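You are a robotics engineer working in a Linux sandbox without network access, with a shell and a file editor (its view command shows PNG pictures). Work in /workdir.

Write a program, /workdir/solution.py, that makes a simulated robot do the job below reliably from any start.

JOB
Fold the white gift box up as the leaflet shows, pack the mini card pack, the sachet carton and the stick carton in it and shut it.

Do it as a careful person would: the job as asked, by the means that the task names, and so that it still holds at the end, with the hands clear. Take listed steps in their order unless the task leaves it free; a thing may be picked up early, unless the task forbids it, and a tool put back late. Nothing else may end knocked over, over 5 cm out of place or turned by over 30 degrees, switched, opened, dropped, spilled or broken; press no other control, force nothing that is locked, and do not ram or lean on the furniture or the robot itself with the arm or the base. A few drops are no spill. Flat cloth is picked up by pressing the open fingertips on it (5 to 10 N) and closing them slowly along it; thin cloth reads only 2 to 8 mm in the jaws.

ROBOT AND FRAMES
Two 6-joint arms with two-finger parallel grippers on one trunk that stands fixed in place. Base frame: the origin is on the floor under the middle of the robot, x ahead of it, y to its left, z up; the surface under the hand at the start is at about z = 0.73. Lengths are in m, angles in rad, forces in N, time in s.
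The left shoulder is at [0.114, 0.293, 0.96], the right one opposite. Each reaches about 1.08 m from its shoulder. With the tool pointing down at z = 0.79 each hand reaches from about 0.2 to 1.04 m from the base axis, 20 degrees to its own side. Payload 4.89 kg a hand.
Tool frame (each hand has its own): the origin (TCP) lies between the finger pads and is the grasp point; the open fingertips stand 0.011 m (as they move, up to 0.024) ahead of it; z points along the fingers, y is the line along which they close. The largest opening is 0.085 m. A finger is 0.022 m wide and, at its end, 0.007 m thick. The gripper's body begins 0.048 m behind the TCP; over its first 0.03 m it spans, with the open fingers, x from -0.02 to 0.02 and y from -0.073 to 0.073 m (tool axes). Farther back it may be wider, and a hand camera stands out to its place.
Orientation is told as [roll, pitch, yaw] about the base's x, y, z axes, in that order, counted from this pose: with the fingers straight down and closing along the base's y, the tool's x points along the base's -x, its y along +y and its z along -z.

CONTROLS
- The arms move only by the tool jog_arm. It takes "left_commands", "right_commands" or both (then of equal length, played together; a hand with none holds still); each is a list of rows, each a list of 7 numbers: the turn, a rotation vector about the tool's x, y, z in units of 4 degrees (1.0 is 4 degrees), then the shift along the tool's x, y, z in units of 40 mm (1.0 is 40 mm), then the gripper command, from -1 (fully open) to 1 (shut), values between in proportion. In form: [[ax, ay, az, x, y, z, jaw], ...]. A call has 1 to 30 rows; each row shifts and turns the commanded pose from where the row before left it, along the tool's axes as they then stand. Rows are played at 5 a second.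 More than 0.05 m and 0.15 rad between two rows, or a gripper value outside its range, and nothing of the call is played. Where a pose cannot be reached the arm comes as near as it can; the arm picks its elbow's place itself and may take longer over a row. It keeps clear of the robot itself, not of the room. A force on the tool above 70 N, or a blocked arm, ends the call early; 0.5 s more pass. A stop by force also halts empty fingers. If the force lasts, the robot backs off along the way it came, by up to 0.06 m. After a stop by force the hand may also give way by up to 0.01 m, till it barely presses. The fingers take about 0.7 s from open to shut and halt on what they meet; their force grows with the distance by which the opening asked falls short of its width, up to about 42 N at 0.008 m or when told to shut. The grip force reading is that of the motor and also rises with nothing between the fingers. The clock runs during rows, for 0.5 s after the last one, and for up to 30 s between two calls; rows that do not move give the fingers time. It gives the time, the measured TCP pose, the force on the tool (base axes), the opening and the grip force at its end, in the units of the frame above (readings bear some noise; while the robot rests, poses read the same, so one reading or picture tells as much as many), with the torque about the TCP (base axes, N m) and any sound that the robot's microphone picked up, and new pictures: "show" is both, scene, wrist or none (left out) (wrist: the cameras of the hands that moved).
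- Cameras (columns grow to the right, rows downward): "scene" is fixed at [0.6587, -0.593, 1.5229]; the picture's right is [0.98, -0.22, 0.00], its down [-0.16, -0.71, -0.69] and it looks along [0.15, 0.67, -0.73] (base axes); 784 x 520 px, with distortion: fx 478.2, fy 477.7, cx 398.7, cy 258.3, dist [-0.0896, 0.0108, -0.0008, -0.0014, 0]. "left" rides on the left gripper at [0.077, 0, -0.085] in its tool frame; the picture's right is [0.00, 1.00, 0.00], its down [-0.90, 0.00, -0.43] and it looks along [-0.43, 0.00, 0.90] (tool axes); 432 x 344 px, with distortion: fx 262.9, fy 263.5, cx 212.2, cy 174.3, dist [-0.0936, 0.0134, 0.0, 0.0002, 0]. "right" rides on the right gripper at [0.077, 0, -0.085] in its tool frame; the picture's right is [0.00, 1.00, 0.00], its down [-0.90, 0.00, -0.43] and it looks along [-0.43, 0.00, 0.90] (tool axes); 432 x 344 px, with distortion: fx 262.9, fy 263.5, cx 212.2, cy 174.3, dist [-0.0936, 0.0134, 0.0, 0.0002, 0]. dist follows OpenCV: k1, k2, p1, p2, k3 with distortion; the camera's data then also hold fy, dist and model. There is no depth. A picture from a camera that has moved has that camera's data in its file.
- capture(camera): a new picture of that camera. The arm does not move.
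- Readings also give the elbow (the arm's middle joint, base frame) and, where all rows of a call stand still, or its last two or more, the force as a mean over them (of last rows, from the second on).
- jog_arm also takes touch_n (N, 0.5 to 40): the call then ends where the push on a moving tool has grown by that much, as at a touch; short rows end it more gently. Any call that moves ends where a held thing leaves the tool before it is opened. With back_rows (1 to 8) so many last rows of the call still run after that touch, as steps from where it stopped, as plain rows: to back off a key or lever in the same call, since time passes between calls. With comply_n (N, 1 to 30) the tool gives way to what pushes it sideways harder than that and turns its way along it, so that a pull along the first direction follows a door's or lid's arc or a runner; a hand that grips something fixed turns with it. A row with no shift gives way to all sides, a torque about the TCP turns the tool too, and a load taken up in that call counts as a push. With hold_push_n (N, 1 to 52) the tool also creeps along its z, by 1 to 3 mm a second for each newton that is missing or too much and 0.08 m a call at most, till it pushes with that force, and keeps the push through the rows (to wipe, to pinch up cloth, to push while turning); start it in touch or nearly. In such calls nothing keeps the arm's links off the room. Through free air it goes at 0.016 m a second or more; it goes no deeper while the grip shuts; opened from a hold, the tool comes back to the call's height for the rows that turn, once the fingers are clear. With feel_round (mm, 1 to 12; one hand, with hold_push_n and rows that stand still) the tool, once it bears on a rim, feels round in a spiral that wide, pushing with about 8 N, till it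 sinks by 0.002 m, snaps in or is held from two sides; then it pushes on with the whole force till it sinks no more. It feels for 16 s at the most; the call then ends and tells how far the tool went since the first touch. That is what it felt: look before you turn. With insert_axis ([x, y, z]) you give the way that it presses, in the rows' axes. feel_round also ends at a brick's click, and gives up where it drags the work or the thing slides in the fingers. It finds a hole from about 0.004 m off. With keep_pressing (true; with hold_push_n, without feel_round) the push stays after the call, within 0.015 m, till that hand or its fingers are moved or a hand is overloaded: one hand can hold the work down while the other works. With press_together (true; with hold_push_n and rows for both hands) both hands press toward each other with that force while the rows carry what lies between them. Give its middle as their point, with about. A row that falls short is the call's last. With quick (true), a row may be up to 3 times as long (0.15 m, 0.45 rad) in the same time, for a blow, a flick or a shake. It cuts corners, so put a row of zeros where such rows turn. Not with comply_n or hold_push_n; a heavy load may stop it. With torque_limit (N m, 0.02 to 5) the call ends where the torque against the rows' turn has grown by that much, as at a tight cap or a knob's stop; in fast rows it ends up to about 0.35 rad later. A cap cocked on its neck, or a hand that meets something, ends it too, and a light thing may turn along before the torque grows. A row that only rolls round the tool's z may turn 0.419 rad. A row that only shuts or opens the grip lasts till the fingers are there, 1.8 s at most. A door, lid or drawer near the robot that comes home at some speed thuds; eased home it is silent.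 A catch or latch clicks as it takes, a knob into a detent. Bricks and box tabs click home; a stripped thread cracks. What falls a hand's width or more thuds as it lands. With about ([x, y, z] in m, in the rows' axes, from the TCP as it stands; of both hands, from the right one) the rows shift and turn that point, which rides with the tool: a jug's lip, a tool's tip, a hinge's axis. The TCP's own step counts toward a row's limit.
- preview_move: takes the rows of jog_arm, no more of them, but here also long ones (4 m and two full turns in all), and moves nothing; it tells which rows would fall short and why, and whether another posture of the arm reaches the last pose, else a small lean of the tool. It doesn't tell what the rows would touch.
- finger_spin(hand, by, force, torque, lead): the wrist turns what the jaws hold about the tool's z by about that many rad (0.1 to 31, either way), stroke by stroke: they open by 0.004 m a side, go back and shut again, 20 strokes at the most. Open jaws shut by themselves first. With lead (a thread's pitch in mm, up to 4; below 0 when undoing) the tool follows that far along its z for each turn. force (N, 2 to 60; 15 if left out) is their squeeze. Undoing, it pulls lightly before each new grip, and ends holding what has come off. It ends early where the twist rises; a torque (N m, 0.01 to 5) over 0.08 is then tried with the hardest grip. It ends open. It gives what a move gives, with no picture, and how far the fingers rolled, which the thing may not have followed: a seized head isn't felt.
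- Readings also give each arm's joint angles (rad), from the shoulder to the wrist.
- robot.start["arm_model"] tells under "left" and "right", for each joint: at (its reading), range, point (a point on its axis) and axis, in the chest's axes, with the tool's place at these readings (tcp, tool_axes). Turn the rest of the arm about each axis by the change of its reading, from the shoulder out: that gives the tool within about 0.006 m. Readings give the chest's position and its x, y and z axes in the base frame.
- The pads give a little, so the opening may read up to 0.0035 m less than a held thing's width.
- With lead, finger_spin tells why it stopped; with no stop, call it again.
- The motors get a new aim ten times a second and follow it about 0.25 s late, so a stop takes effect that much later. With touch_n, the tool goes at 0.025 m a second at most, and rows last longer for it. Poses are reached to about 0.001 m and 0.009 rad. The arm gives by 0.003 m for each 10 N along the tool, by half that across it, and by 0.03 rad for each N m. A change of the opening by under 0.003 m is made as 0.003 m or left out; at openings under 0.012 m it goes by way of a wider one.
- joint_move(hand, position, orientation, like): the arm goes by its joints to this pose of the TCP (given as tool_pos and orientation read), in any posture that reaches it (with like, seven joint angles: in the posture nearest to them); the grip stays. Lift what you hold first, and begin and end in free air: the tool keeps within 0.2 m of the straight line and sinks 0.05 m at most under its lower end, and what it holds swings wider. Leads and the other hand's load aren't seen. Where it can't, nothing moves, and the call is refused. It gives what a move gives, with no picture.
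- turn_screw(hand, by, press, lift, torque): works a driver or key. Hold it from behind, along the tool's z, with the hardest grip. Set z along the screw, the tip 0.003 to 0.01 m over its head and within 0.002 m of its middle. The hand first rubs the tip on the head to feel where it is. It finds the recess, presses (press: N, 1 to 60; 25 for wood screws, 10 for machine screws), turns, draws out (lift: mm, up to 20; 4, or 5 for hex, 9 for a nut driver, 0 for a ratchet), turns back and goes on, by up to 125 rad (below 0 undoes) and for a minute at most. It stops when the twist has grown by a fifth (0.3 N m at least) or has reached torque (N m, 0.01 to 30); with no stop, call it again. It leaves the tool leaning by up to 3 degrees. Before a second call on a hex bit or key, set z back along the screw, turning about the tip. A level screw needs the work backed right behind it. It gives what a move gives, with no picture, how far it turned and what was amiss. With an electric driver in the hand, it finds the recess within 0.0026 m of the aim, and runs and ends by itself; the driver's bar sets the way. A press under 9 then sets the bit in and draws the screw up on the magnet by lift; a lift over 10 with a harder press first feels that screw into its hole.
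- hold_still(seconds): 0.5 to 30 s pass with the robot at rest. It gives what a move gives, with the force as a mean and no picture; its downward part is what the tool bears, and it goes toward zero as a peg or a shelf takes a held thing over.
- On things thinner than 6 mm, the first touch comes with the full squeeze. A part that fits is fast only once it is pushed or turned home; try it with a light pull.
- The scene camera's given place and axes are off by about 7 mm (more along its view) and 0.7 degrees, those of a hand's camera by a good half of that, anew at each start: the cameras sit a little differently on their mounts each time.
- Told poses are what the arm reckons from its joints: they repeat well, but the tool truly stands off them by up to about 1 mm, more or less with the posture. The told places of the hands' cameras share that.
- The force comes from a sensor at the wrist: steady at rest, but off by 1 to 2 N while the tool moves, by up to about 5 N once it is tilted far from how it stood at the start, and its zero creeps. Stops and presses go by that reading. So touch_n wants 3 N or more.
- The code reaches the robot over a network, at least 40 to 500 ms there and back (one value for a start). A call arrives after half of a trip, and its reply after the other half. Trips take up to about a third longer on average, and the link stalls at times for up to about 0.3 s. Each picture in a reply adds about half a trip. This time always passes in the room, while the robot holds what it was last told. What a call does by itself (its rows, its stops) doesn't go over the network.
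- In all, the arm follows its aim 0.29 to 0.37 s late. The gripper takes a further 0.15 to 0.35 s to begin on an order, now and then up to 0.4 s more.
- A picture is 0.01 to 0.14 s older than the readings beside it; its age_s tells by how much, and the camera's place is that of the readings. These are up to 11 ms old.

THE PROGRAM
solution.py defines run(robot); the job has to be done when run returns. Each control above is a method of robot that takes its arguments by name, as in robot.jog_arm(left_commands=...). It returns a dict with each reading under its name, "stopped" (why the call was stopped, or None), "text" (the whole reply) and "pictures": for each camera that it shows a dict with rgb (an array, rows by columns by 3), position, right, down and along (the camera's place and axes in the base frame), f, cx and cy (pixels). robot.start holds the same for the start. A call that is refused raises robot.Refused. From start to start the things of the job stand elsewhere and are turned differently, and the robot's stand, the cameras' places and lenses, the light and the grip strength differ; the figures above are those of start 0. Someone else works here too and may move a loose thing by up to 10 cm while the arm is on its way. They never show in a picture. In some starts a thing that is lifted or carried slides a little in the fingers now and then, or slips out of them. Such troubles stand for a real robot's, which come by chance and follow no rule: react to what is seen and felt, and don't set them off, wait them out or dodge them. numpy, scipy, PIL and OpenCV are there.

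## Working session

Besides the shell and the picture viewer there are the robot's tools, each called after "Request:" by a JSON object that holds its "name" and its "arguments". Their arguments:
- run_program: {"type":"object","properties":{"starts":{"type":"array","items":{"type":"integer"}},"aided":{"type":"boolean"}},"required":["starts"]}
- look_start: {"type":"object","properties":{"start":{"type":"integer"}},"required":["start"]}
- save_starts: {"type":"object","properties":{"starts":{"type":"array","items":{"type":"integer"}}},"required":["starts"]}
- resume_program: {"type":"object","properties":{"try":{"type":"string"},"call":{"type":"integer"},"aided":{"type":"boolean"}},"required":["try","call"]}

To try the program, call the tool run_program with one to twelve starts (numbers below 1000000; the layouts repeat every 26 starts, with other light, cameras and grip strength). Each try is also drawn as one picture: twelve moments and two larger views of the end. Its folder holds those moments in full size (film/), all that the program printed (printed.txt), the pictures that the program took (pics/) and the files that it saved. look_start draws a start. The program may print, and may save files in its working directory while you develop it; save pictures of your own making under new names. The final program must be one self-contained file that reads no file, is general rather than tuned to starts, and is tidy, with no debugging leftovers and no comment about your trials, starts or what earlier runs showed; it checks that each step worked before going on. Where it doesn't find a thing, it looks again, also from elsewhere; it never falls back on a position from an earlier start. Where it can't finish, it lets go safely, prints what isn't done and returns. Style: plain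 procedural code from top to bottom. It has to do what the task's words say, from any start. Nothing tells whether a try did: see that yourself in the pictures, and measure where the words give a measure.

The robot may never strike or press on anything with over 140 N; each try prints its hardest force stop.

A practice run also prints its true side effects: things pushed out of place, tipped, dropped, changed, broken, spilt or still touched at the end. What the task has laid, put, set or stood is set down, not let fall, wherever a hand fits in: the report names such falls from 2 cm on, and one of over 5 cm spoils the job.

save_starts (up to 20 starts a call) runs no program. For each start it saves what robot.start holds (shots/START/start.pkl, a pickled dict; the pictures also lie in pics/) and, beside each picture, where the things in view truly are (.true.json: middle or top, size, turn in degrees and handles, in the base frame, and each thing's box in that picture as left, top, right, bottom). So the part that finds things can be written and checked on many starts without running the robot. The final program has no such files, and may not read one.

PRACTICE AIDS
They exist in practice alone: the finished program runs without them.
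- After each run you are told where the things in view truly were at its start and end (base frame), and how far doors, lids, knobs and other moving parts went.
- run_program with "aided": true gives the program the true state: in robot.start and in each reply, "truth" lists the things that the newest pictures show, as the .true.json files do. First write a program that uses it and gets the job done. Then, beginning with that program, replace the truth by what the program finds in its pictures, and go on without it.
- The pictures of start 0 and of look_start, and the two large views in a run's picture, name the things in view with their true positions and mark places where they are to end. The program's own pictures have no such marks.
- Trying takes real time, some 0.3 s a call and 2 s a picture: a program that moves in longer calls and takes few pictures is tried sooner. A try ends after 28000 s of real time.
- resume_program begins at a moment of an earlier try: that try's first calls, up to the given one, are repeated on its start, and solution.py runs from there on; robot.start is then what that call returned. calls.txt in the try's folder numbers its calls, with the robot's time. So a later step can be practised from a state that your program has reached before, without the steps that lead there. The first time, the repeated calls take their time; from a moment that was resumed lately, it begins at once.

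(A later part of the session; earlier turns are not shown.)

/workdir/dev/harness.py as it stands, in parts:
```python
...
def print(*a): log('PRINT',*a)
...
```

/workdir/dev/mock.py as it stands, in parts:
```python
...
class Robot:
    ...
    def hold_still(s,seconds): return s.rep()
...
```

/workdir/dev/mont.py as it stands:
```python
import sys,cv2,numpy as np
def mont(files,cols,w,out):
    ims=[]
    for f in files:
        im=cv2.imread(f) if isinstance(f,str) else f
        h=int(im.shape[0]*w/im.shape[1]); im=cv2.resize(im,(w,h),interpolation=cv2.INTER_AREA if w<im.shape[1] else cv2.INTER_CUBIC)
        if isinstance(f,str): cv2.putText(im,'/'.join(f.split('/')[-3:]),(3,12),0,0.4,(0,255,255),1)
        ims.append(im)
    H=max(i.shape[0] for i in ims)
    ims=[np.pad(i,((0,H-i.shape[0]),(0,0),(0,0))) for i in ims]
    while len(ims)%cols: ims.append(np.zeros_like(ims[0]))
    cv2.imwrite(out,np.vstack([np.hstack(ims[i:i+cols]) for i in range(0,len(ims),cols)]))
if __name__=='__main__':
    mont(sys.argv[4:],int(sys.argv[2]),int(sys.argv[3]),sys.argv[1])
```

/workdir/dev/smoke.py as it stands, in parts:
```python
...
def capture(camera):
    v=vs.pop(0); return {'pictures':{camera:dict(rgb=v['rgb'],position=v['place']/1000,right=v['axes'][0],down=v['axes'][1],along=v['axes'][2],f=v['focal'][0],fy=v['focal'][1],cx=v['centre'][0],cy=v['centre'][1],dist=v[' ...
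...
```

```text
truly, at the end (base frame, m): white gift box middle [0.689, -0.034, 0.731], turned -180.0 degrees; mini card pack middle [0.732, -0.033, 0.741], turned 180.0 degrees; white gift box inside top [0.689, -0.036, 0.733], turned -180.0 degrees; sachet carton middle [0.645, -0.033, 0.741], turned 180.0 degrees; stick carton middle [0.687, -0.09, 0.741], turned 180.0 degrees; white gift box lid middle [0.689, -0.04, 0.787], turned to 92.9 degrees (shut 90.0, open 0.0); white gift box wall top middle [0.689, 0.044, 0.79], turned to 89.0 degrees (shut 90.0, open 0.0); white gift box left lid wing middle [0.784, -0.037, 0.764], turned to 94.8 degrees (shut 90.0, open 0.0); white gift box left side middle [0.791, -0.034, 0.761], turned to 89.5 degrees (shut 90.0, open 0.0); white gift box left back ear middle [0.762, -0.113, 0.761], turned to 89.5 degrees (shut 90.0, open 0.0); white gift box inner wall middle [0.689, 0.04, 0.761], turned to 90.3 degrees (shut 90.0, open 0.0); white gift box lid flap middle [0.689, 0.036, 0.76], turned to 87.1 degrees (shut 90.0, open 0.0); white gift box front wall middle [0.689, 0.047, 0.761], turned to 89.5 degrees (shut 90.0, open 0.0); white gift box back wall middle [0.689, -0.116, 0.761], turned to 89.0 degrees (shut 90.0, open 0.0); white gift box right lid wing middle [0.594, -0.038, 0.764], turned to 94.7 degrees (shut 90.0, open 0.0); white gift box right back ear middle [0.617, -0.112, 0.761], turned to 91.4 degrees (shut 90.0, open 0.0)
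truly, parts that move: white gift box right lid wing turns from 90 (shut) to 0 (open) degrees: 0 at the start, 0 to 160.8 on the way, 94.7 at the end; white gift box right back ear turns from 90 (shut) to 0 (open) degrees: 0 at the start, -28.5 to 158.1 on the way, 91.4 at the end; white gift box lid turns from 90 (shut) to 0 (open) degrees: 0 at the start, -0.5 to 92.9 on the way, 92.9 at the end; white gift box back wall turns from 90 (shut) to 0 (open) degrees: -0 at the start, -0.3 to 90.4 on the way, 89 at the end; white gift box lid flap turns from 90 (shut) to 0 (open) degrees: 0 at the start, 0 to 134.2 on the way, 87.1 at the end; white gift box right side turns from 90 (shut) to 0 (open) degrees: 0 at the start, 0 to 147.2 on the way, 89.6 at the end; white gift box right front ear turns from 90 (shut) to 0 (open) degrees: -0 at the start, -28.6 to 157.5 on the way, 89.6 at the end; white gift box left lid wing turns from 90 (shut) to 0 (open) degrees: 0 at the start, 0 to 161.3 on the way, 94.8 at the end
Trouble: the item slipped out of the fingers
The box is folded, packed and shut.

start 10416: the program ran to its end; ended at 935 s after 296 calls; force stops 0; side effects: none; picture: runs/108_start10416/film.png
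truly, at the start (base frame, m): white gift box middle [0.779, 0.104, 0.731], turned 165.0 degrees; mini card pack middle [0.727, 0.496, 0.742], turned 94.0 degrees; white gift box inside top [0.778, 0.103, 0.733], turned 165.0 degrees; sachet carton middle [0.647, 0.491, 0.742], turned 93.0 degrees; stick carton middle [0.794, 0.5, 0.742], turned 95.0 degrees; white gift box right lid wing middle [0.606, -0.077, 0.731], turned to 0.0 degrees (shut 90.0, open 0.0); white gift box right back ear middle [0.625, 0.034, 0.731], turned to 0.0 degrees (shut 90.0, open 0.0); white gift box lid middle [0.723, -0.104, 0.731], turned to 0.0 degrees (shut 90.0, open 0.0); white gift box back wall middle [0.75, -0.003, 0.731], turned to -0.0 degrees (shut 90.0, open 0.0); white gift box lid flap middle [0.696, -0.202, 0.731], turned to 0.0 degrees (shut 90.0, open 0.0); white gift box right side middle [0.652, 0.138, 0.731], turned to 0.0 degrees (shut 90.0, open 0.0); white gift box left lid wing middle [0.837, -0.139, 0.731], turned to 0.0 degrees (shut 90.0, open 0.0); white gift box right front ear middle [0.68, 0.242, 0.731], turned to -0.0 degrees (shut 90.0, open 0.0); white gift box left back ear middle [0.877, -0.033, 0.731], turned to 0.0 degrees (shut 90.0, open 0.0); gift tray middle [0.715, 0.496, 0.736], turned 94.0 degrees; white gift box front wall middle [0.807, 0.211, 0.731], turned to -0.0 degrees (shut 90.0, open 0.0)
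truly, at the end (base frame, m): white gift box middle [0.689, -0.034, 0.731], turned -180.0 degrees; mini card pack middle [0.733, -0.029, 0.741], turned 0.0 degrees; white gift box inside top [0.689, -0.035, 0.733], turned -180.0 degrees; sachet carton middle [0.646, -0.029, 0.741], turned 0.0 degrees; stick carton middle [0.688, -0.087, 0.741], turned 0.0 degrees; white gift box lid middle [0.689, -0.041, 0.789], turned to 92.6 degrees (shut 90.0, open 0.0); white gift box wall top middle [0.689, 0.045, 0.789], turned to 91.0 degrees (shut 90.0, open 0.0); white gift box left lid wing middle [0.784, -0.037, 0.766], turned to 94.9 degrees (shut 90.0, open 0.0); white gift box left side middle [0.791, -0.034, 0.761], turned to 89.5 degrees (shut 90.0, open 0.0); white gift box lid flap middle [0.689, 0.037, 0.764], turned to 87.3 degrees (shut 90.0, open 0.0); white gift box left back ear middle [0.762, -0.112, 0.761], turned to 89.5 degrees (shut 90.0, open 0.0); white gift box inner wall middle [0.689, 0.041, 0.761], turned to 88.3 degrees (shut 90.0, open 0.0); white gift box front wall middle [0.689, 0.048, 0.761], turned to 89.5 degrees (shut 90.0, open 0.0); white gift box back wall middle [0.689, -0.116, 0.761], turned to 87.9 degrees (shut 90.0, open 0.0); white gift box right lid wing middle [0.594, -0.038, 0.766], turned to 95.1 degrees (shut 90.0, open 0.0); white gift box right back ear middle [0.617, -0.112, 0.761], turned to 89.5 degrees (shut 90.0, open 0.0)
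truly, parts that move: white gift box right lid wing turns from 90 (shut) to 0 (open) degrees: 0 at the start, 0 to 161 on the way, 95.1 at the end; white gift box right back ear turns from 90 (shut) to 0 (open) degrees: 0 at the start, -36 to 157 on the way, 89.5 at the end; white gift box lid turns from 90 (shut) to 0 (open) degrees: 0 at the start, -0.4 to 92.6 on the way, 92.6 at the end; white gift box back wall turns from 90 (shut) to 0 (open) degrees: -0 at the start, -0.1 to 90.4 on the way, 87.9 at the end; white gift box lid flap turns from 90 (shut) to 0 (open) degrees: 0 at the start, 0 to 135.3 on the way, 87.3 at the end; white gift box right side turns from 90 (shut) to 0 (open) degrees: 0 at the start, 0 to 148.9 on the way, 89.5 at the end; white gift box left lid wing turns from 90 (shut) to 0 (open) degrees: 0 at the start, 0 to 160.7 on the way, 94.9 at the end; white gift box right front ear turns from 90 (shut) to 0 (open) degrees: -0 at the start, -36 to 156.2 on the way, 89.6 at the end
The box is folded, packed and shut.

start 10417: the program ran to its end; ended at 926 s after 320 calls; force stops 0; side effects: none; picture: runs/108_start10417/film.png
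truly, at the start (base frame, m): white gift box middle [0.796, 0.04, 0.731], turned -173.0 degrees; mini card pack middle [0.813, 0.372, 0.742], turned 15.0 degrees; white gift box inside top [0.797, 0.038, 0.733], turned -173.0 degrees; sachet carton middle [0.792, 0.449, 0.742], turned 14.0 degrees; stick carton middle [0.831, 0.307, 0.742], turned 16.0 degrees; white gift box right back ear middle [0.679, -0.082, 0.731], turned to 0.0 degrees (shut 90.0, open 0.0); white gift box right side middle [0.667, 0.025, 0.731], turned to 0.0 degrees (shut 90.0, open 0.0); white gift box right lid wing middle [0.703, -0.192, 0.731], turned to 0.0 degrees (shut 90.0, open 0.0); white gift box right front ear middle [0.654, 0.132, 0.731], turned to -0.0 degrees (shut 90.0, open 0.0); white gift box back wall middle [0.809, -0.07, 0.731], turned to -0.0 degrees (shut 90.0, open 0.0); white gift box lid middle [0.822, -0.175, 0.731], turned to 0.0 degrees (shut 90.0, open 0.0); white gift box front wall middle [0.783, 0.15, 0.731], turned to -0.0 degrees (shut 90.0, open 0.0); white gift box wall top middle [0.78, 0.182, 0.731], turned to -0.0 degrees (shut 90.0, open 0.0); white gift box inner wall middle [0.776, 0.214, 0.731], turned to -0.0 degrees (shut 90.0, open 0.0); white gift box left back ear middle [0.939, -0.052, 0.731], turned to 0.0 degrees (shut 90.0, open 0.0); white gift box lid flap middle [0.833, -0.275, 0.731], turned to 0.0 degrees (shut 90.0, open 0.0)
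truly, at the end (base frame, m): white gift box middle [0.691, -0.031, 0.731], turned -180.0 degrees; mini card pack middle [0.734, -0.025, 0.741], turned -1.0 degrees; white gift box inside top [0.691, -0.033, 0.733], turned -180.0 degrees; sachet carton middle [0.647, -0.026, 0.741], turned 0.0 degrees; stick carton middle [0.693, -0.084, 0.741], turned 0.0 degrees; white gift box lid middle [0.691, -0.038, 0.787], turned to 93.5 degrees (shut 90.0, open 0.0); white gift box wall top middle [0.69, 0.047, 0.789], turned to 90.5 degrees (shut 90.0, open 0.0); white gift box left lid wing middle [0.786, -0.035, 0.765], turned to 94.1 degrees (shut 90.0, open 0.0); white gift box left side middle [0.792, -0.03, 0.761], turned to 89.6 degrees (shut 90.0, open 0.0); white gift box left back ear middle [0.763, -0.109, 0.761], turned to 89.5 degrees (shut 90.0, open 0.0); white gift box lid flap middle [0.69, 0.039, 0.761], turned to 86.3 degrees (shut 90.0, open 0.0); white gift box inner wall middle [0.69, 0.044, 0.761], turned to 88.8 degrees (shut 90.0, open 0.0); white gift box front wall middle [0.69, 0.051, 0.761], turned to 89.5 degrees (shut 90.0, open 0.0); white gift box back wall middle [0.691, -0.114, 0.761], turned to 87.9 degrees (shut 90.0, open 0.0); white gift box right lid wing middle [0.596, -0.036, 0.765], turned to 96.2 degrees (shut 90.0, open 0.0); white gift box right back ear middle [0.619, -0.11, 0.761], turned to 89.5 degrees (shut 90.0, open 0.0)
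truly, parts that move: white gift box right back ear turns from 90 (shut) to 0 (open) degrees: 0 at the start, -47.5 to 155 on the way, 89.5 at the end; white gift box right side turns from 90 (shut) to 0 (open) degrees: 0 at the start, 0 to 151.9 on the way, 89.6 at the end; white gift box right lid wing turns from 90 (shut) to 0 (open) degrees: 0 at the start, 0 to 163.1 on the way, 96.2 at the end; white gift box right front ear turns from 90 (shut) to 0 (open) degrees: -0 at the start, -47.6 to 154.2 on the way, 89.6 at the end; white gift box back wall turns from 90 (shut) to 0 (open) degrees: -0 at the start, -0.1 to 90.4 on the way, 87.9 at the end; white gift box lid turns from 90 (shut) to 0 (open) degrees: 0 at the start, -0.6 to 93.5 on the way, 93.5 at the end; white gift box front wall turns from 90 (shut) to 0 (open) degrees: -0 at the start, -0 to 90.4 on the way, 89.5 at the end; white gift box wall top turns from 90 (shut) to 0 (open) degrees: -0 at the start, -0 to 96.6 on the way, 90.5 at the end
Trouble: the item slipped out of the fingers
The box is folded, packed and shut.

start 10418: the program ran to its end; ended at 915 s after 292 calls; force stops 0; side effects: none; picture: runs/108_start10418/film.png
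truly, at the start (base frame, m): white gift box middle [0.812, 0.048, 0.731], turned 159.0 degrees; mini card pack middle [0.806, 0.445, 0.742], turned 151.0 degrees; white gift box inside top [0.811, 0.046, 0.733], turned 159.0 degrees; sachet carton middle [0.768, 0.376, 0.742], turned 150.0 degrees; stick carton middle [0.839, 0.504, 0.742], turned 152.0 degrees; white gift box right lid wing middle [0.62, -0.113, 0.731], turned to 0.0 degrees (shut 90.0, open 0.0); white gift box right back ear middle [0.651, -0.005, 0.731], turned to 0.0 degrees (shut 90.0, open 0.0); white gift box lid middle [0.733, -0.154, 0.731], turned to 0.0 degrees (shut 90.0, open 0.0); gift tray middle [0.801, 0.435, 0.736], turned 151.0 degrees; white gift box lid flap middle [0.696, -0.248, 0.731], turned to -0.0 degrees (shut 90.0, open 0.0); white gift box back wall middle [0.771, -0.056, 0.731], turned to -0.0 degrees (shut 90.0, open 0.0); white gift box right side middle [0.69, 0.095, 0.731], turned to 0.0 degrees (shut 90.0, open 0.0); white gift box right front ear middle [0.73, 0.195, 0.731], turned to -0.0 degrees (shut 90.0, open 0.0); white gift box left lid wing middle [0.843, -0.201, 0.731], turned to 0.0 degrees (shut 90.0, open 0.0)
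truly, at the end (base frame, m): white gift box middle [0.739, -0.03, 0.731], turned -180.0 degrees; mini card pack middle [0.782, -0.027, 0.741], turned 180.0 degrees; white gift box inside top [0.739, -0.032, 0.733], turned -180.0 degrees; sachet carton middle [0.695, -0.027, 0.741], turned -180.0 degrees; stick carton middle [0.738, -0.088, 0.741], turned -180.0 degrees; white gift box lid middle [0.739, -0.037, 0.789], turned to 92.5 degrees (shut 90.0, open 0.0); white gift box wall top middle [0.739, 0.048, 0.789], turned to 90.6 degrees (shut 90.0, open 0.0); white gift box left lid wing middle [0.835, -0.033, 0.767], turned to 94.2 degrees (shut 90.0, open 0.0); white gift box back wall middle [0.74, -0.113, 0.761], turned to 87.9 degrees (shut 90.0, open 0.0); white gift box lid flap middle [0.739, 0.04, 0.764], turned to 87.3 degrees (shut 90.0, open 0.0); white gift box left back ear middle [0.812, -0.108, 0.761], turned to 89.5 degrees (shut 90.0, open 0.0); white gift box left side middle [0.841, -0.03, 0.761], turned to 89.5 degrees (shut 90.0, open 0.0); white gift box inner wall middle [0.739, 0.045, 0.761], turned to 88.7 degrees (shut 90.0, open 0.0); white gift box right lid wing middle [0.644, -0.035, 0.767], turned to 93.9 degrees (shut 90.0, open 0.0); white gift box front wall middle [0.739, 0.052, 0.761], turned to 89.5 degrees (shut 90.0, open 0.0); white gift box right back ear middle [0.668, -0.109, 0.761], turned to 89.5 degrees (shut 90.0, open 0.0)
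truly, parts that move: white gift box right lid wing turns from 90 (shut) to 0 (open) degrees: 0 at the start, 0 to 159 on the way, 93.9 at the end; white gift box right back ear turns from 90 (shut) to 0 (open) degrees: 0 at the start, -35.6 to 156.8 on the way, 89.5 at the end; white gift box lid turns from 90 (shut) to 0 (open) degrees: 0 at the start, -0.5 to 92.9 on the way, 92.5 at the end; white gift box lid flap turns from 90 (shut) to 0 (open) degrees: -0 at the start, -0 to 134.3 on the way, 87.3 at the end; white gift box back wall turns from 90 (shut) to 0 (open) degrees: -0 at the start, -0.1 to 90.4 on the way, 87.9 at the end; white gift box right side turns from 90 (shut) to 0 (open) degrees: 0 at the start, 0 to 148.8 on the way, 89.6 at the end; white gift box right front ear turns from 90 (shut) to 0 (open) degrees: -0 at the start, -35.6 to 155.8 on the way, 89.6 at the end; white gift box left lid wing turns from 90 (shut) to 0 (open) degrees: 0 at the start, 0 to 159.4 on the way, 94.2 at the end
The box is folded, packed and shut.

start 10419: the program ran to its end; ended at 809 s after 295 calls; force stops 0; side effects: none; picture: runs/108_start10419/film.png
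truly, at the start (base frame, m): white gift box middle [0.78, 0.064, 0.731], turned 176.0 degrees; mini card pack middle [0.841, 0.442, 0.742], turned 130.0 degrees; white gift box inside top [0.78, 0.062, 0.733], turned 176.0 degrees; sachet carton middle [0.779, 0.391, 0.742], turned 129.0 degrees; stick carton middle [0.892, 0.484, 0.742], turned 131.0 degrees; white gift box right back ear middle [0.642, -0.034, 0.731], turned to 0.0 degrees (shut 90.0, open 0.0); white gift box right side middle [0.65, 0.074, 0.731], turned to 0.0 degrees (shut 90.0, open 0.0); white gift box right lid wing middle [0.645, -0.146, 0.731], turned to 0.0 degrees (shut 90.0, open 0.0); white gift box right front ear middle [0.658, 0.181, 0.731], turned to -0.0 degrees (shut 90.0, open 0.0); white gift box back wall middle [0.772, -0.046, 0.731], turned to -0.0 degrees (shut 90.0, open 0.0); white gift box lid middle [0.764, -0.152, 0.731], turned to 0.0 degrees (shut 90.0, open 0.0); white gift box front wall middle [0.789, 0.175, 0.731], turned to -0.0 degrees (shut 90.0, open 0.0); white gift box lid flap middle [0.757, -0.252, 0.731], turned to 0.0 degrees (shut 90.0, open 0.0); white gift box wall top middle [0.791, 0.207, 0.731], turned to -0.0 degrees (shut 90.0, open 0.0); white gift box inner wall middle [0.793, 0.239, 0.731], turned to -0.0 degrees (shut 90.0, open 0.0); white gift box left back ear middle [0.903, -0.053, 0.731], turned to 0.0 degrees (shut 90.0, open 0.0)
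truly, at the end (base frame, m): white gift box middle [0.742, -0.031, 0.731], turned -180.0 degrees; mini card pack middle [0.788, -0.025, 0.741], turned -180.0 degrees; white gift box inside top [0.742, -0.033, 0.733], turned -180.0 degrees; sachet carton middle [0.701, -0.026, 0.741], turned -180.0 degrees; stick carton middle [0.744, -0.083, 0.741], turned -179.0 degrees; white gift box lid middle [0.742, -0.038, 0.79], turned to 91.7 degrees (shut 90.0, open 0.0); white gift box wall top middle [0.742, 0.048, 0.79], turned to 87.0 degrees (shut 90.0, open 0.0); white gift box left lid wing middle [0.837, -0.034, 0.768], turned to 94.2 degrees (shut 90.0, open 0.0); white gift box back wall middle [0.742, -0.114, 0.761], turned to 87.8 degrees (shut 90.0, open 0.0); white gift box lid flap middle [0.742, 0.039, 0.766], turned to 88.0 degrees (shut 90.0, open 0.0); white gift box left back ear middle [0.814, -0.109, 0.761], turned to 89.5 degrees (shut 90.0, open 0.0); white gift box inner wall middle [0.742, 0.044, 0.761], turned to 92.3 degrees (shut 90.0, open 0.0); white gift box left side middle [0.844, -0.031, 0.761], turned to 89.4 degrees (shut 90.0, open 0.0); white gift box right lid wing middle [0.647, -0.035, 0.768], turned to 95.1 degrees (shut 90.0, open 0.0); white gift box front wall middle [0.742, 0.051, 0.761], turned to 89.5 degrees (shut 90.0, open 0.0); white gift box right back ear middle [0.67, -0.11, 0.761], turned to 89.5 degrees (shut 90.0, open 0.0)
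truly, parts that move: white gift box right back ear turns from 90 (shut) to 0 (open) degrees: 0 at the start, -49.1 to 155.9 on the way, 89.5 at the end; white gift box right side turns from 90 (shut) to 0 (open) degrees: 0 at the start, 0 to 152.3 on the way, 89.6 at the end; white gift box right lid wing turns from 90 (shut) to 0 (open) degrees: 0 at the start, 0 to 161.6 on the way, 95.1 at the end; white gift box right front ear turns from 90 (shut) to 0 (open) degrees: -0 at the start, -49.1 to 154.3 on the way, 89.6 at the end; white gift box back wall turns from 90 (shut) to 0 (open) degrees: -0 at the start, -0.1 to 90.4 on the way, 87.8 at the end; white gift box lid turns from 90 (shut) to 0 (open) degrees: 0 at the start, -0.5 to 92.2 on the way, 91.7 at the end; white gift box front wall turns from 90 (shut) to 0 (open) degrees: -0 at the start, -0 to 90.4 on the way, 89.5 at the end; white gift box lid flap turns from 90 (shut) to 0 (open) degrees: 0 at the start, 0 to 134.6 on the way, 88 at the end
The box is folded, packed and shut.

start 10420: the program ran to its end; ended at 898 s after 299 calls; force stops 0; side effects: none; picture: runs/108_start10420/film.png
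truly, at the start (base frame, m): white gift box middle [0.515, -0.587, 0.731], turned 153.0 degrees; mini card pack middle [0.755, -0.301, 0.742], turned 55.0 degrees; white gift box inside top [0.514, -0.588, 0.733], turned 153.0 degrees; sachet carton middle [0.689, -0.255, 0.742], turned 54.0 degrees; stick carton middle [0.81, -0.339, 0.742], turned 56.0 degrees; white gift box right back ear middle [0.35, -0.622, 0.731], turned to 0.0 degrees (shut 90.0, open 0.0); white gift box right side middle [0.399, -0.527, 0.731], turned to 0.0 degrees (shut 90.0, open 0.0); white gift box back wall middle [0.464, -0.685, 0.731], turned to -0.0 degrees (shut 90.0, open 0.0); white gift box right front ear middle [0.449, -0.431, 0.731], turned to -0.0 degrees (shut 90.0, open 0.0); white gift box right lid wing middle [0.308, -0.727, 0.731], turned to 0.0 degrees (shut 90.0, open 0.0); white gift box lid middle [0.415, -0.779, 0.731], turned to 0.0 degrees (shut 90.0, open 0.0); white gift box front wall middle [0.566, -0.488, 0.731], turned to -0.0 degrees (shut 90.0, open 0.0); white gift box wall top middle [0.581, -0.46, 0.731], turned to -0.0 degrees (shut 90.0, open 0.0); white gift box inner wall middle [0.596, -0.431, 0.731], turned to -0.0 degrees (shut 90.0, open 0.0); white gift box left back ear middle [0.581, -0.742, 0.731], turned to 0.0 degrees (shut 90.0, open 0.0); white gift box left side middle [0.631, -0.647, 0.731], turned to 0.0 degrees (shut 90.0, open 0.0)
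truly, at the end (base frame, m): white gift box middle [0.564, -0.413, 0.731], turned 135.0 degrees; white gift box inside top [0.562, -0.414, 0.733], turned 135.0 degrees; sachet carton middle [0.537, -0.382, 0.741], turned -45.0 degrees; white gift box lid middle [0.559, -0.417, 0.786], turned to 93.1 degrees (shut 90.0, open 0.0); white gift box wall top middle [0.619, -0.358, 0.79], turned to 90.1 degrees (shut 90.0, open 0.0); white gift box left side middle [0.635, -0.485, 0.761], turned to 89.5 degrees (shut 90.0, open 0.0); white gift box inner wall middle [0.616, -0.36, 0.761], turned to 89.2 degrees (shut 90.0, open 0.0); white gift box lid flap middle [0.614, -0.363, 0.759], turned to 87.0 degrees (shut 90.0, open 0.0); white gift box back wall middle [0.505, -0.471, 0.761], turned to 89.2 degrees (shut 90.0, open 0.0); white gift box front wall middle [0.622, -0.355, 0.761], turned to 89.5 degrees (shut 90.0, open 0.0); white gift box right lid wing middle [0.494, -0.348, 0.764], turned to 95.7 degrees (shut 90.0, open 0.0); white gift box right side middle [0.492, -0.341, 0.761], turned to 89.6 degrees (shut 90.0, open 0.0); gift tray middle [0.745, -0.294, 0.736], turned 55.0 degrees; box leaflet middle [0.754, -0.821, 0.863], turned -130.0 degrees
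truly, parts that move: white gift box right back ear turns from 90 (shut) to 0 (open) degrees: 0 at the start, -30.8 to 157.4 on the way, 91 at the end; white gift box right side turns from 90 (shut) to 0 (open) degrees: 0 at the start, 0 to 147.7 on the way, 89.6 at the end; white gift box back wall turns from 90 (shut) to 0 (open) degrees: -0 at the start, -0.4 to 90.4 on the way, 89.2 at the end; white gift box right front ear turns from 90 (shut) to 0 (open) degrees: -0 at the start, -30.8 to 157.3 on the way, 89.6 at the end; white gift box right lid wing turns from 90 (shut) to 0 (open) degrees: 0 at the start, 0 to 161.9 on the way, 95.7 at the end; white gift box lid turns from 90 (shut) to 0 (open) degrees: 0 at the start, -0.5 to 93.1 on the way, 93.1 at the end; white gift box front wall turns from 90 (shut) to 0 (open) degrees: -0 at the start, -0 to 90.5 on the way, 89.5 at the end; white gift box wall top turns from 90 (shut) to 0 (open) degrees: -0 at the start, -0 to 97.8 on the way, 90.1 at the end
The box is folded, packed and shut.

start 10422: the program ran to its end; ended at 924 s after 308 calls; force stops 0; side effects: none; picture: runs/108_start10422/film.png
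truly, at the start (base frame, m): white gift box middle [0.756, -0.331, 0.731], turned 134.0 degrees; mini card pack middle [0.932, -0.037, 0.742], turned -39.0 degrees; white gift box inside top [0.755, -0.332, 0.733], turned 134.0 degrees; sachet carton middle [0.983, 0.025, 0.742], turned -40.0 degrees; stick carton middle [0.89, -0.088, 0.742], turned -38.0 degrees; white gift box lid middle [0.601, -0.481, 0.731], turned to 0.0 degrees (shut 90.0, open 0.0); white gift box back wall middle [0.677, -0.408, 0.731], turned to -0.0 degrees (shut 90.0, open 0.0); white gift box right lid wing middle [0.515, -0.398, 0.731], turned to 0.0 degrees (shut 90.0, open 0.0); white gift box right back ear middle [0.588, -0.312, 0.731], turned to 0.0 degrees (shut 90.0, open 0.0); white gift box left lid wing middle [0.681, -0.569, 0.731], turned to 0.0 degrees (shut 90.0, open 0.0); white gift box lid flap middle [0.528, -0.551, 0.731], turned to 0.0 degrees (shut 90.0, open 0.0); white gift box left back ear middle [0.77, -0.5, 0.731], turned to 0.0 degrees (shut 90.0, open 0.0); white gift box right side middle [0.666, -0.237, 0.731], turned to 0.0 degrees (shut 90.0, open 0.0); white gift box left side middle [0.847, -0.425, 0.731], turned to 0.0 degrees (shut 90.0, open 0.0); white gift box front wall middle [0.836, -0.254, 0.731], turned to -0.0 degrees (shut 90.0, open 0.0); box leaflet middle [0.952, -0.561, 0.863], turned -133.0 degrees
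truly, at the end (base frame, m): white gift box middle [0.657, -0.319, 0.731], turned 135.0 degrees; mini card pack middle [0.693, -0.348, 0.741], turned -45.0 degrees; sachet carton middle [0.63, -0.286, 0.741], turned -45.0 degrees; white gift box lid middle [0.652, -0.324, 0.788], turned to 93.1 degrees (shut 90.0, open 0.0); white gift box wall top middle [0.712, -0.263, 0.79], turned to 89.6 degrees (shut 90.0, open 0.0); white gift box left side middle [0.729, -0.391, 0.761], turned to 89.6 degrees (shut 90.0, open 0.0); white gift box lid flap middle [0.707, -0.269, 0.762], turned to 86.8 degrees (shut 90.0, open 0.0); white gift box left front ear middle [0.763, -0.314, 0.761], turned to 89.6 degrees (shut 90.0, open 0.0); white gift box inner wall middle [0.71, -0.266, 0.761], turned to 89.7 degrees (shut 90.0, open 0.0); white gift box back wall middle [0.598, -0.377, 0.761], turned to 87.9 degrees (shut 90.0, open 0.0); white gift box front wall middle [0.715, -0.261, 0.761], turned to 89.5 degrees (shut 90.0, open 0.0); white gift box right lid wing middle [0.587, -0.255, 0.766], turned to 96.5 degrees (shut 90.0, open 0.0); white gift box right front ear middle [0.661, -0.212, 0.761], turned to 89.6 degrees (shut 90.0, open 0.0); white gift box right side middle [0.585, -0.247, 0.761], turned to 89.5 degrees (shut 90.0, open 0.0); gift tray middle [0.94, -0.027, 0.736], turned -39.0 degrees; box leaflet middle [0.952, -0.561, 0.863], turned -133.0 degrees
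truly, parts that move: white gift box lid turns from 90 (shut) to 0 (open) degrees: 0 at the start, -0.5 to 93.1 on the way, 93.1 at the end; white gift box back wall turns from 90 (shut) to 0 (open) degrees: -0 at the start, -0.4 to 90.4 on the way, 87.9 at the end; white gift box right lid wing turns from 90 (shut) to 0 (open) degrees: 0 at the start, 0 to 163.4 on the way, 96.5 at the end; white gift box right back ear turns from 90 (shut) to 0 (open) degrees: 0 at the start, -28.6 to 157 on the way, 89.5 at the end; white gift box left lid wing turns from 90 (shut) to 0 (open) degrees: 0 at the start, 0 to 161.6 on the way, 95.5 at the end; white gift box lid flap turns from 90 (shut) to 0 (open) degrees: 0 at the start, 0 to 134.6 on the way, 86.8 at the end; white gift box left back ear turns from 90 (shut) to 0 (open) degrees: 0 at the start, -37.4 to 154.9 on the way, 89.5 at the end; white gift box right side turns from 90 (shut) to 0 (open) degrees: 0 at the start, 0 to 147.2 on the way, 89.5 at the end
The box is folded, packed and shut.
```

```bash
cd /workdir && sed -n 185,460p runs/108_start10413/calls.txt | cut -c1-150 | head -130; ls runs/108_start10413/pics | grep png | tr '\n' ' '
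```

```text
185 642.1 s jog_arm
186 648.8 s jog_arm
187 649.2 s capture
188 654.8 s jog_arm
189 657.4 s jog_arm
190 660.7 s jog_arm
191 663.3 s jog_arm
192 668.0 s jog_arm
193 668.3 s capture
194 669.0 s capture
195 669.8 s capture
196 670.5 s capture
197 675.0 s jog_arm
198 678.7 s jog_arm
199 679.0 s capture
200 683.8 s jog_arm
201 684.1 s capture
202 688.0 s jog_arm
203 688.4 s capture
204 692.2 s jog_arm
205 692.6 s capture
206 694.7 s jog_arm
207 695.1 s capture
208 698.2 s jog_arm
209 702.7 s jog_arm
210 704.9 s jog_arm
211 707.5 s jog_arm
212 712.2 s jog_arm
213 712.6 s capture
214 716.5 s jog_arm
215 716.9 s capture
216 719.2 s jog_arm
217 719.5 s capture
218 723.5 s jog_arm
219 723.9 s capture
220 727.8 s jog_arm
221 728.1 s capture
222 730.3 s jog_arm
223 730.6 s capture
224 733.7 s jog_arm
225 738.2 s jog_arm
226 740.3 s jog_arm
227 743.0 s jog_arm
228 747.6 s jog_arm
229 748.0 s capture
230 751.9 s jog_arm
231 752.3 s capture
232 754.4 s jog_arm
233 754.8 s capture
234 758.7 s jog_arm
235 760.1 s jog_arm
236 760.6 s capture
237 764.7 s jog_arm
238 765.0 s capture
239 767.1 s jog_arm
240 767.6 s capture
241 770.7 s jog_arm
242 775.3 s jog_arm
243 778.1 s jog_arm
244 784.1 s jog_arm
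245 789.2 s jog_arm
246 791.3 s jog_arm
247 793.9 s jog_arm
248 794.2 s capture
249 797.3 s jog_arm
250 797.7 s capture
251 799.8 s jog_arm
252 800.1 s capture
253 803.2 s jog_arm
254 803.5 s capture
255 807.5 s jog_arm
256 807.8 s capture
257 809.9 s jog_arm
258 810.3 s capture
259 813.4 s jog_arm
260 817.8 s jog_arm
261 820.6 s jog_arm
262 823.2 s jog_arm
263 827.9 s jog_arm
264 829.3 s jog_arm
265 829.7 s capture
266 833.6 s jog_arm
267 834.0 s capture
268 836.1 s jog_arm
269 836.4 s capture
270 840.4 s jog_arm
271 840.7 s capture
272 844.7 s jog_arm
273 845.0 s capture
274 847.1 s jog_arm
275 847.4 s capture
276 850.6 s jog_arm
277 855.0 s jog_arm
278 857.1 s jog_arm
279 859.8 s jog_arm
280 864.5 s jog_arm
281 864.9 s capture
282 868.7 s jog_arm
283 869.1 s capture
284 871.2 s jog_arm
285 871.6 s capture
286 875.6 s jog_arm
287 875.9 s capture
288 879.8 s jog_arm
289 880.2 s capture
290 882.3 s jog_arm
291 882.6 s capture
292 885.7 s jog_arm
293 890.2 s jog_arm
294 892.3 s jog_arm
295 894.9 s jog_arm
296 899.5 s jog_arm
297 899.9 s capture
298 903.9 s jog_arm
299 904.2 s capture
300 906.5 s jog_arm
301 906.9 s capture
302 910.8 s jog_arm
303 911.1 s capture
304 915.0 s jog_arm
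305 915.4 s capture
306 917.4 s jog_arm
307 917.8 s capture
308 920.9 s jog_arm
309 925.3 s jog_arm
310 927.4 s jog_arm
311 930.0 s jog_arm
312 934.8 s jog_arm
313 936.2 s jog_arm
314 936.6 s capture
000_left.png 000_right.png 000_scene.png 003_right.png 005_right.png 008_right.png 009_scene.png 016_right.png 023_right.png 049_right.png 058_right.png 075_right.png 108_right.png 127_right.png 154_right.png 161_right.png 181_right.png 201_right.png 216_right.png 230_right.png 237_right.png 238_scene.png 239_scene.png 240_scene.png 243_left.png 245_left.png 247_left.png 249_left.png 251_left.png 258_left.png 260_left.png 262_left.png 264_left.png 266_left.png 268_left.png 275_left.png 277_left.png 279_left.png 282_left.png 284_left.png 286_left.png 295_left.png 297_left.png 299_left.png 301_left.png 303_left.png 305_left.png 312_left.png 315_left.png 317_left.png 319_left.png 321_left.png 323_left.png 329_left.png 331_left.png 333_left.png 335_left.png 338_left.png 340_left.png 346_left.png 348_left.png 350_left.png 352_left.png 354_left.png 356_left.png 364_left.png 366_left.png 368_left.png 370_left.png 372_left.png 374_left.png 380_left.png 383_left.png 385_left.png 387_left.png 389_left.png 391_left.png 398_left.png 400_left.png 402_left.png 404_left.png 406_left.png 408_left.png 416_left.png 418_left.png 420_left.png 422_left.png 424_left.png 426_left.png 433_left.png 436_left.png 438_left.png 441_left.png 443_left.png 445_left.png 453_left.png 455_left.png 457_left.png 459_left.png 462_left.png 464_left.png 473_left.png 475_left.png 477_left.png 480_right.png 512_right.png 
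```

View /workdir/runs/108_start10413/film.png

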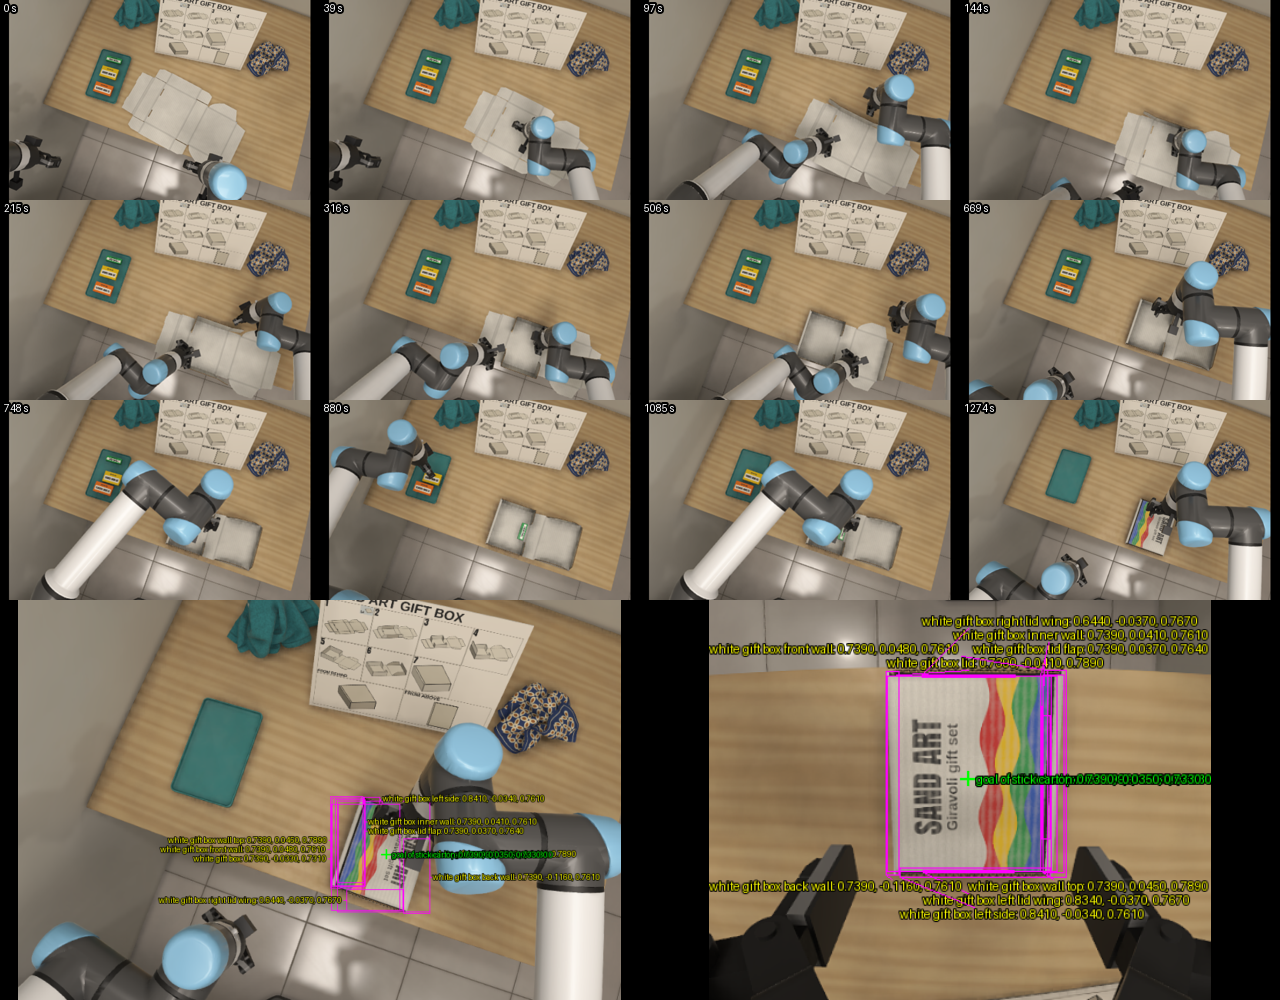

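```bash
cd /workdir && cat > solution.py <<'E'
def run(robot):
    s = robot.start
    print({k: v for k, v in s.items() if k.startswith("left_") or k in ("stopped", "time")})
    print(s["text"][:300])
    r = robot.hold_still(seconds=1.0)
    print({k: v for k, v in r.items() if k.startswith("left_grip") or k in ("stopped", "time")})
    r = robot.capture(camera="left")
E
sed -n '/^def move(/,/^def /p' dev/p_move.py; sed -n '/^def opening(/,/^def /p' dev/p_move.py; grep -n "^SIZES\|^GRIPS\|^SLOTS" -A1 dev/p_move.py; diff bak/final5/solution.py bak/final6/solution.py | grep -n "opening" 
```

```text
def move(hand, waypoints, step=45.0, rest=0, carrying=False, **options):
    """Play the waypoints; tells whether the move ran to its end."""
    rows, poses = plan(hand, waypoints, step)
    rows += [[0.0] * 6 + rows[-1][6:]] * rest
    state[hand + "_gap"] = waypoints[-1][2]
    for first in range(0, len(rows), 30):
        take_reply(state["robot"].jog_arm(**{hand + "_commands": rows[first:first + 30]}, **options))
        why = state["reply"]["stopped"]
        if why:
            state[hand] = measured(hand)
            if "left the tool" not in why:
                return False
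            if carrying:
                raise Unfinished("the item slipped out of the fingers")
            row = re.search(r"row (\d+)", why)
            done = first + (int(row.group(1)) - 1 if row else 0)
            return move(hand, poses[min(done, len(poses) - 1):], step * 1.01, rest, **options)
    state[hand] = measured(hand) if "hold_push_n" in options else poses[-1][:2]
    return True


def wait(seconds):
def opening(hand):
    return 1000 * state["reply"][hand + "_grip_width"]


def fingertips(waypoint):
36:SIZES = {"mini card pack": (80.0, 52.0), "sachet carton": (85.0, 48.0), "stick carton": (75.0, 26.0)}
37:SLOTS = {"mini card pack": (-44.5, -4.0), "sachet carton": (42.5, -4.0), "stick carton": (0.0, 54.0)}
38-ITEM_HEIGHT, ITEM_TOP = 16.0, 19.5
--
40:GRIPS = ((1, 0.0), (1, 0.0), (0, 0.0), (1, 22.0), (1, -22.0))
41-# Colours as the logarithms of red and of blue over green, counted from the white card's.
4:< FORK = 70.0          # opening of the hand that shuts the lid
6:> FORK = 70.0          # opening of a hand that straddles a wall or the lid
```

Request:
{"name": "resume_program", "arguments": {"try": "108_start10413", "call": 210}}

```text
start 10413: the program ran to its end; ended at 707 s after 2 calls; force stops 0; side effects: gift cards is still touched; picture: runs/109_start10413/film.png
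truly, at the start (base frame, m): white gift box middle [0.786, 0.074, 0.731], turned 170.0 degrees; mini card pack middle [0.856, 0.401, 0.742], turned 92.0 degrees; white gift box inside top [0.785, 0.072, 0.733], turned 170.0 degrees; sachet carton middle [0.776, 0.398, 0.742], turned 91.0 degrees; stick carton middle [0.923, 0.404, 0.742], turned 93.0 degrees; white gift box right lid wing middle [0.632, -0.123, 0.731], turned to 0.0 degrees (shut 90.0, open 0.0); white gift box right back ear middle [0.639, -0.01, 0.731], turned to 0.0 degrees (shut 90.0, open 0.0); white gift box lid middle [0.75, -0.139, 0.731], turned to 0.0 degrees (shut 90.0, open 0.0); white gift box back wall middle [0.767, -0.035, 0.731], turned to -0.0 degrees (shut 90.0, open 0.0); white gift box right side middle [0.657, 0.096, 0.731], turned to 0.0 degrees (shut 90.0, open 0.0); white gift box lid flap middle [0.733, -0.239, 0.731], turned to 0.0 degrees (shut 90.0, open 0.0); white gift box left lid wing middle [0.867, -0.162, 0.731], turned to 0.0 degrees (shut 90.0, open 0.0); white gift box left back ear middle [0.897, -0.054, 0.731], turned to 0.0 degrees (shut 90.0, open 0.0); white gift box right front ear middle [0.675, 0.202, 0.731], turned to -0.0 degrees (shut 90.0, open 0.0); white gift box front wall middle [0.804, 0.183, 0.731], turned to -0.0 degrees (shut 90.0, open 0.0); white gift box left side middle [0.915, 0.053, 0.731], turned to 0.0 degrees (shut 90.0, open 0.0)
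truly, at the end (base frame, m): white gift box middle [0.739, -0.035, 0.731], turned -180.0 degrees; mini card pack middle [0.836, 0.378, 0.742], turned 93.0 degrees; white gift box inside top [0.739, -0.036, 0.733], turned -180.0 degrees; sachet carton middle [0.776, 0.398, 0.742], turned 91.0 degrees; stick carton middle [0.923, 0.404, 0.742], turned 93.0 degrees; gift tray middle [0.844, 0.401, 0.736], turned 92.0 degrees; teal t-shirt middle [1.201, 0.395, 0.762], its own corners (two of the hem, then the upper outer ends) [[1.122, 0.39, 0.731], [1.194, 0.399, 0.731], [1.25, 0.296, 0.731], [1.146, 0.472, 0.731]], the middle of its top edge [1.285, 0.372, 0.735], 20% lying open; white gift box front wall middle [0.739, 0.047, 0.761], turned to 89.5 degrees (shut 90.0, open 0.0); white gift box wall top middle [0.739, 0.044, 0.789], turned to 91.3 degrees (shut 90.0, open 0.0); white gift box inner wall middle [0.739, 0.04, 0.761], turned to 88.0 degrees (shut 90.0, open 0.0); white gift box right lid wing middle [0.643, -0.234, 0.807], turned to 94.0 degrees (shut 90.0, open 0.0); white gift box lid flap middle [0.739, -0.305, 0.839], turned to 78.6 degrees (shut 90.0, open 0.0); white gift box left side middle [0.841, -0.035, 0.761], turned to 89.5 degrees (shut 90.0, open 0.0)
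truly, parts that move: white gift box right lid wing turns from 90 (shut) to 0 (open) degrees: 0 at the start, 0 to 159.1 on the way, 94 at the end; white gift box right back ear turns from 90 (shut) to 0 (open) degrees: 0 at the start, -27.9 to 158.8 on the way, 92.5 at the end; white gift box lid turns from 90 (shut) to 0 (open) degrees: 0 at the start, -0.5 to 5.7 on the way, -0.5 at the end; white gift box back wall turns from 90 (shut) to 0 (open) degrees: -0 at the start, -0.1 to 66 on the way, 23.8 at the end; white gift box right side turns from 90 (shut) to 0 (open) degrees: 0 at the start, 0 to 147 on the way, 89.3 at the end; white gift box lid flap turns from 90 (shut) to 0 (open) degrees: 0 at the start, 0 to 133.6 on the way, 78.6 at the end; white gift box left lid wing turns from 90 (shut) to 0 (open) degrees: 0 at the start, 0 to 160 on the way, 94.5 at the end; white gift box left back ear turns from 90 (shut) to 0 (open) degrees: 0 at the start, -27.4 to 152 on the way, 88.2 at the end
{'stopped': None, 'time': 704.9, 'left_tool_pos': [0.8543, 0.4002, 0.7705], 'left_orientation': [0.002, -0.002, -1.534], 'left_force': [-2.9, 0.3, 6.3], 'left_mean force': [-2.89, 0.44, 6.07], 'left_torque': [-0.09, 0.21, 0.02], 'left_grip_width': 0.048, 'left_grip_force': 2.6, 'left_joint angles': [-0.145, 0.944, 0.0, 1.154, 2.1, 1.569, -1.679], 'left_elbow': [0.4019, 0.463, 1.2089]}
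time: 704.9
left_tool_pos: [0.8543, 0.4002, 0.7705]
left_orientation: [0.002, -0.002, -1.534]
left_force: [-2.9, 0.3, 6.3]
left_mean force: [-2.89, 0.44, 6.07]
left_torque: [-0.09, 0.21, 0.02]
left_grip_width: 0.048
left_grip_force: 2.6
left_joint angles: [-0.145, 0.944, 0.0, 1.154, 2.1, 1.569, -1.6
{'stopped': None, 'time': 706.7, 'left_grip_width': 0.048, 'left_grip_force': 2.6}
```

```bash
cd /workdir && dev/final && P=runs/108_start10413/pics && python dev/mont.py /tmp/m.png 4 330 $P/251_left.png $P/262_left.png $P/268_left.png $P/305_left.png $P/323_left.png $P/340_left.png $P/356_left.png $P/374_left.png $P/391_left.png $P/408_left.png $P/426_left.png $P/445_left.png
```

```text
1512 lines; longest 120
```

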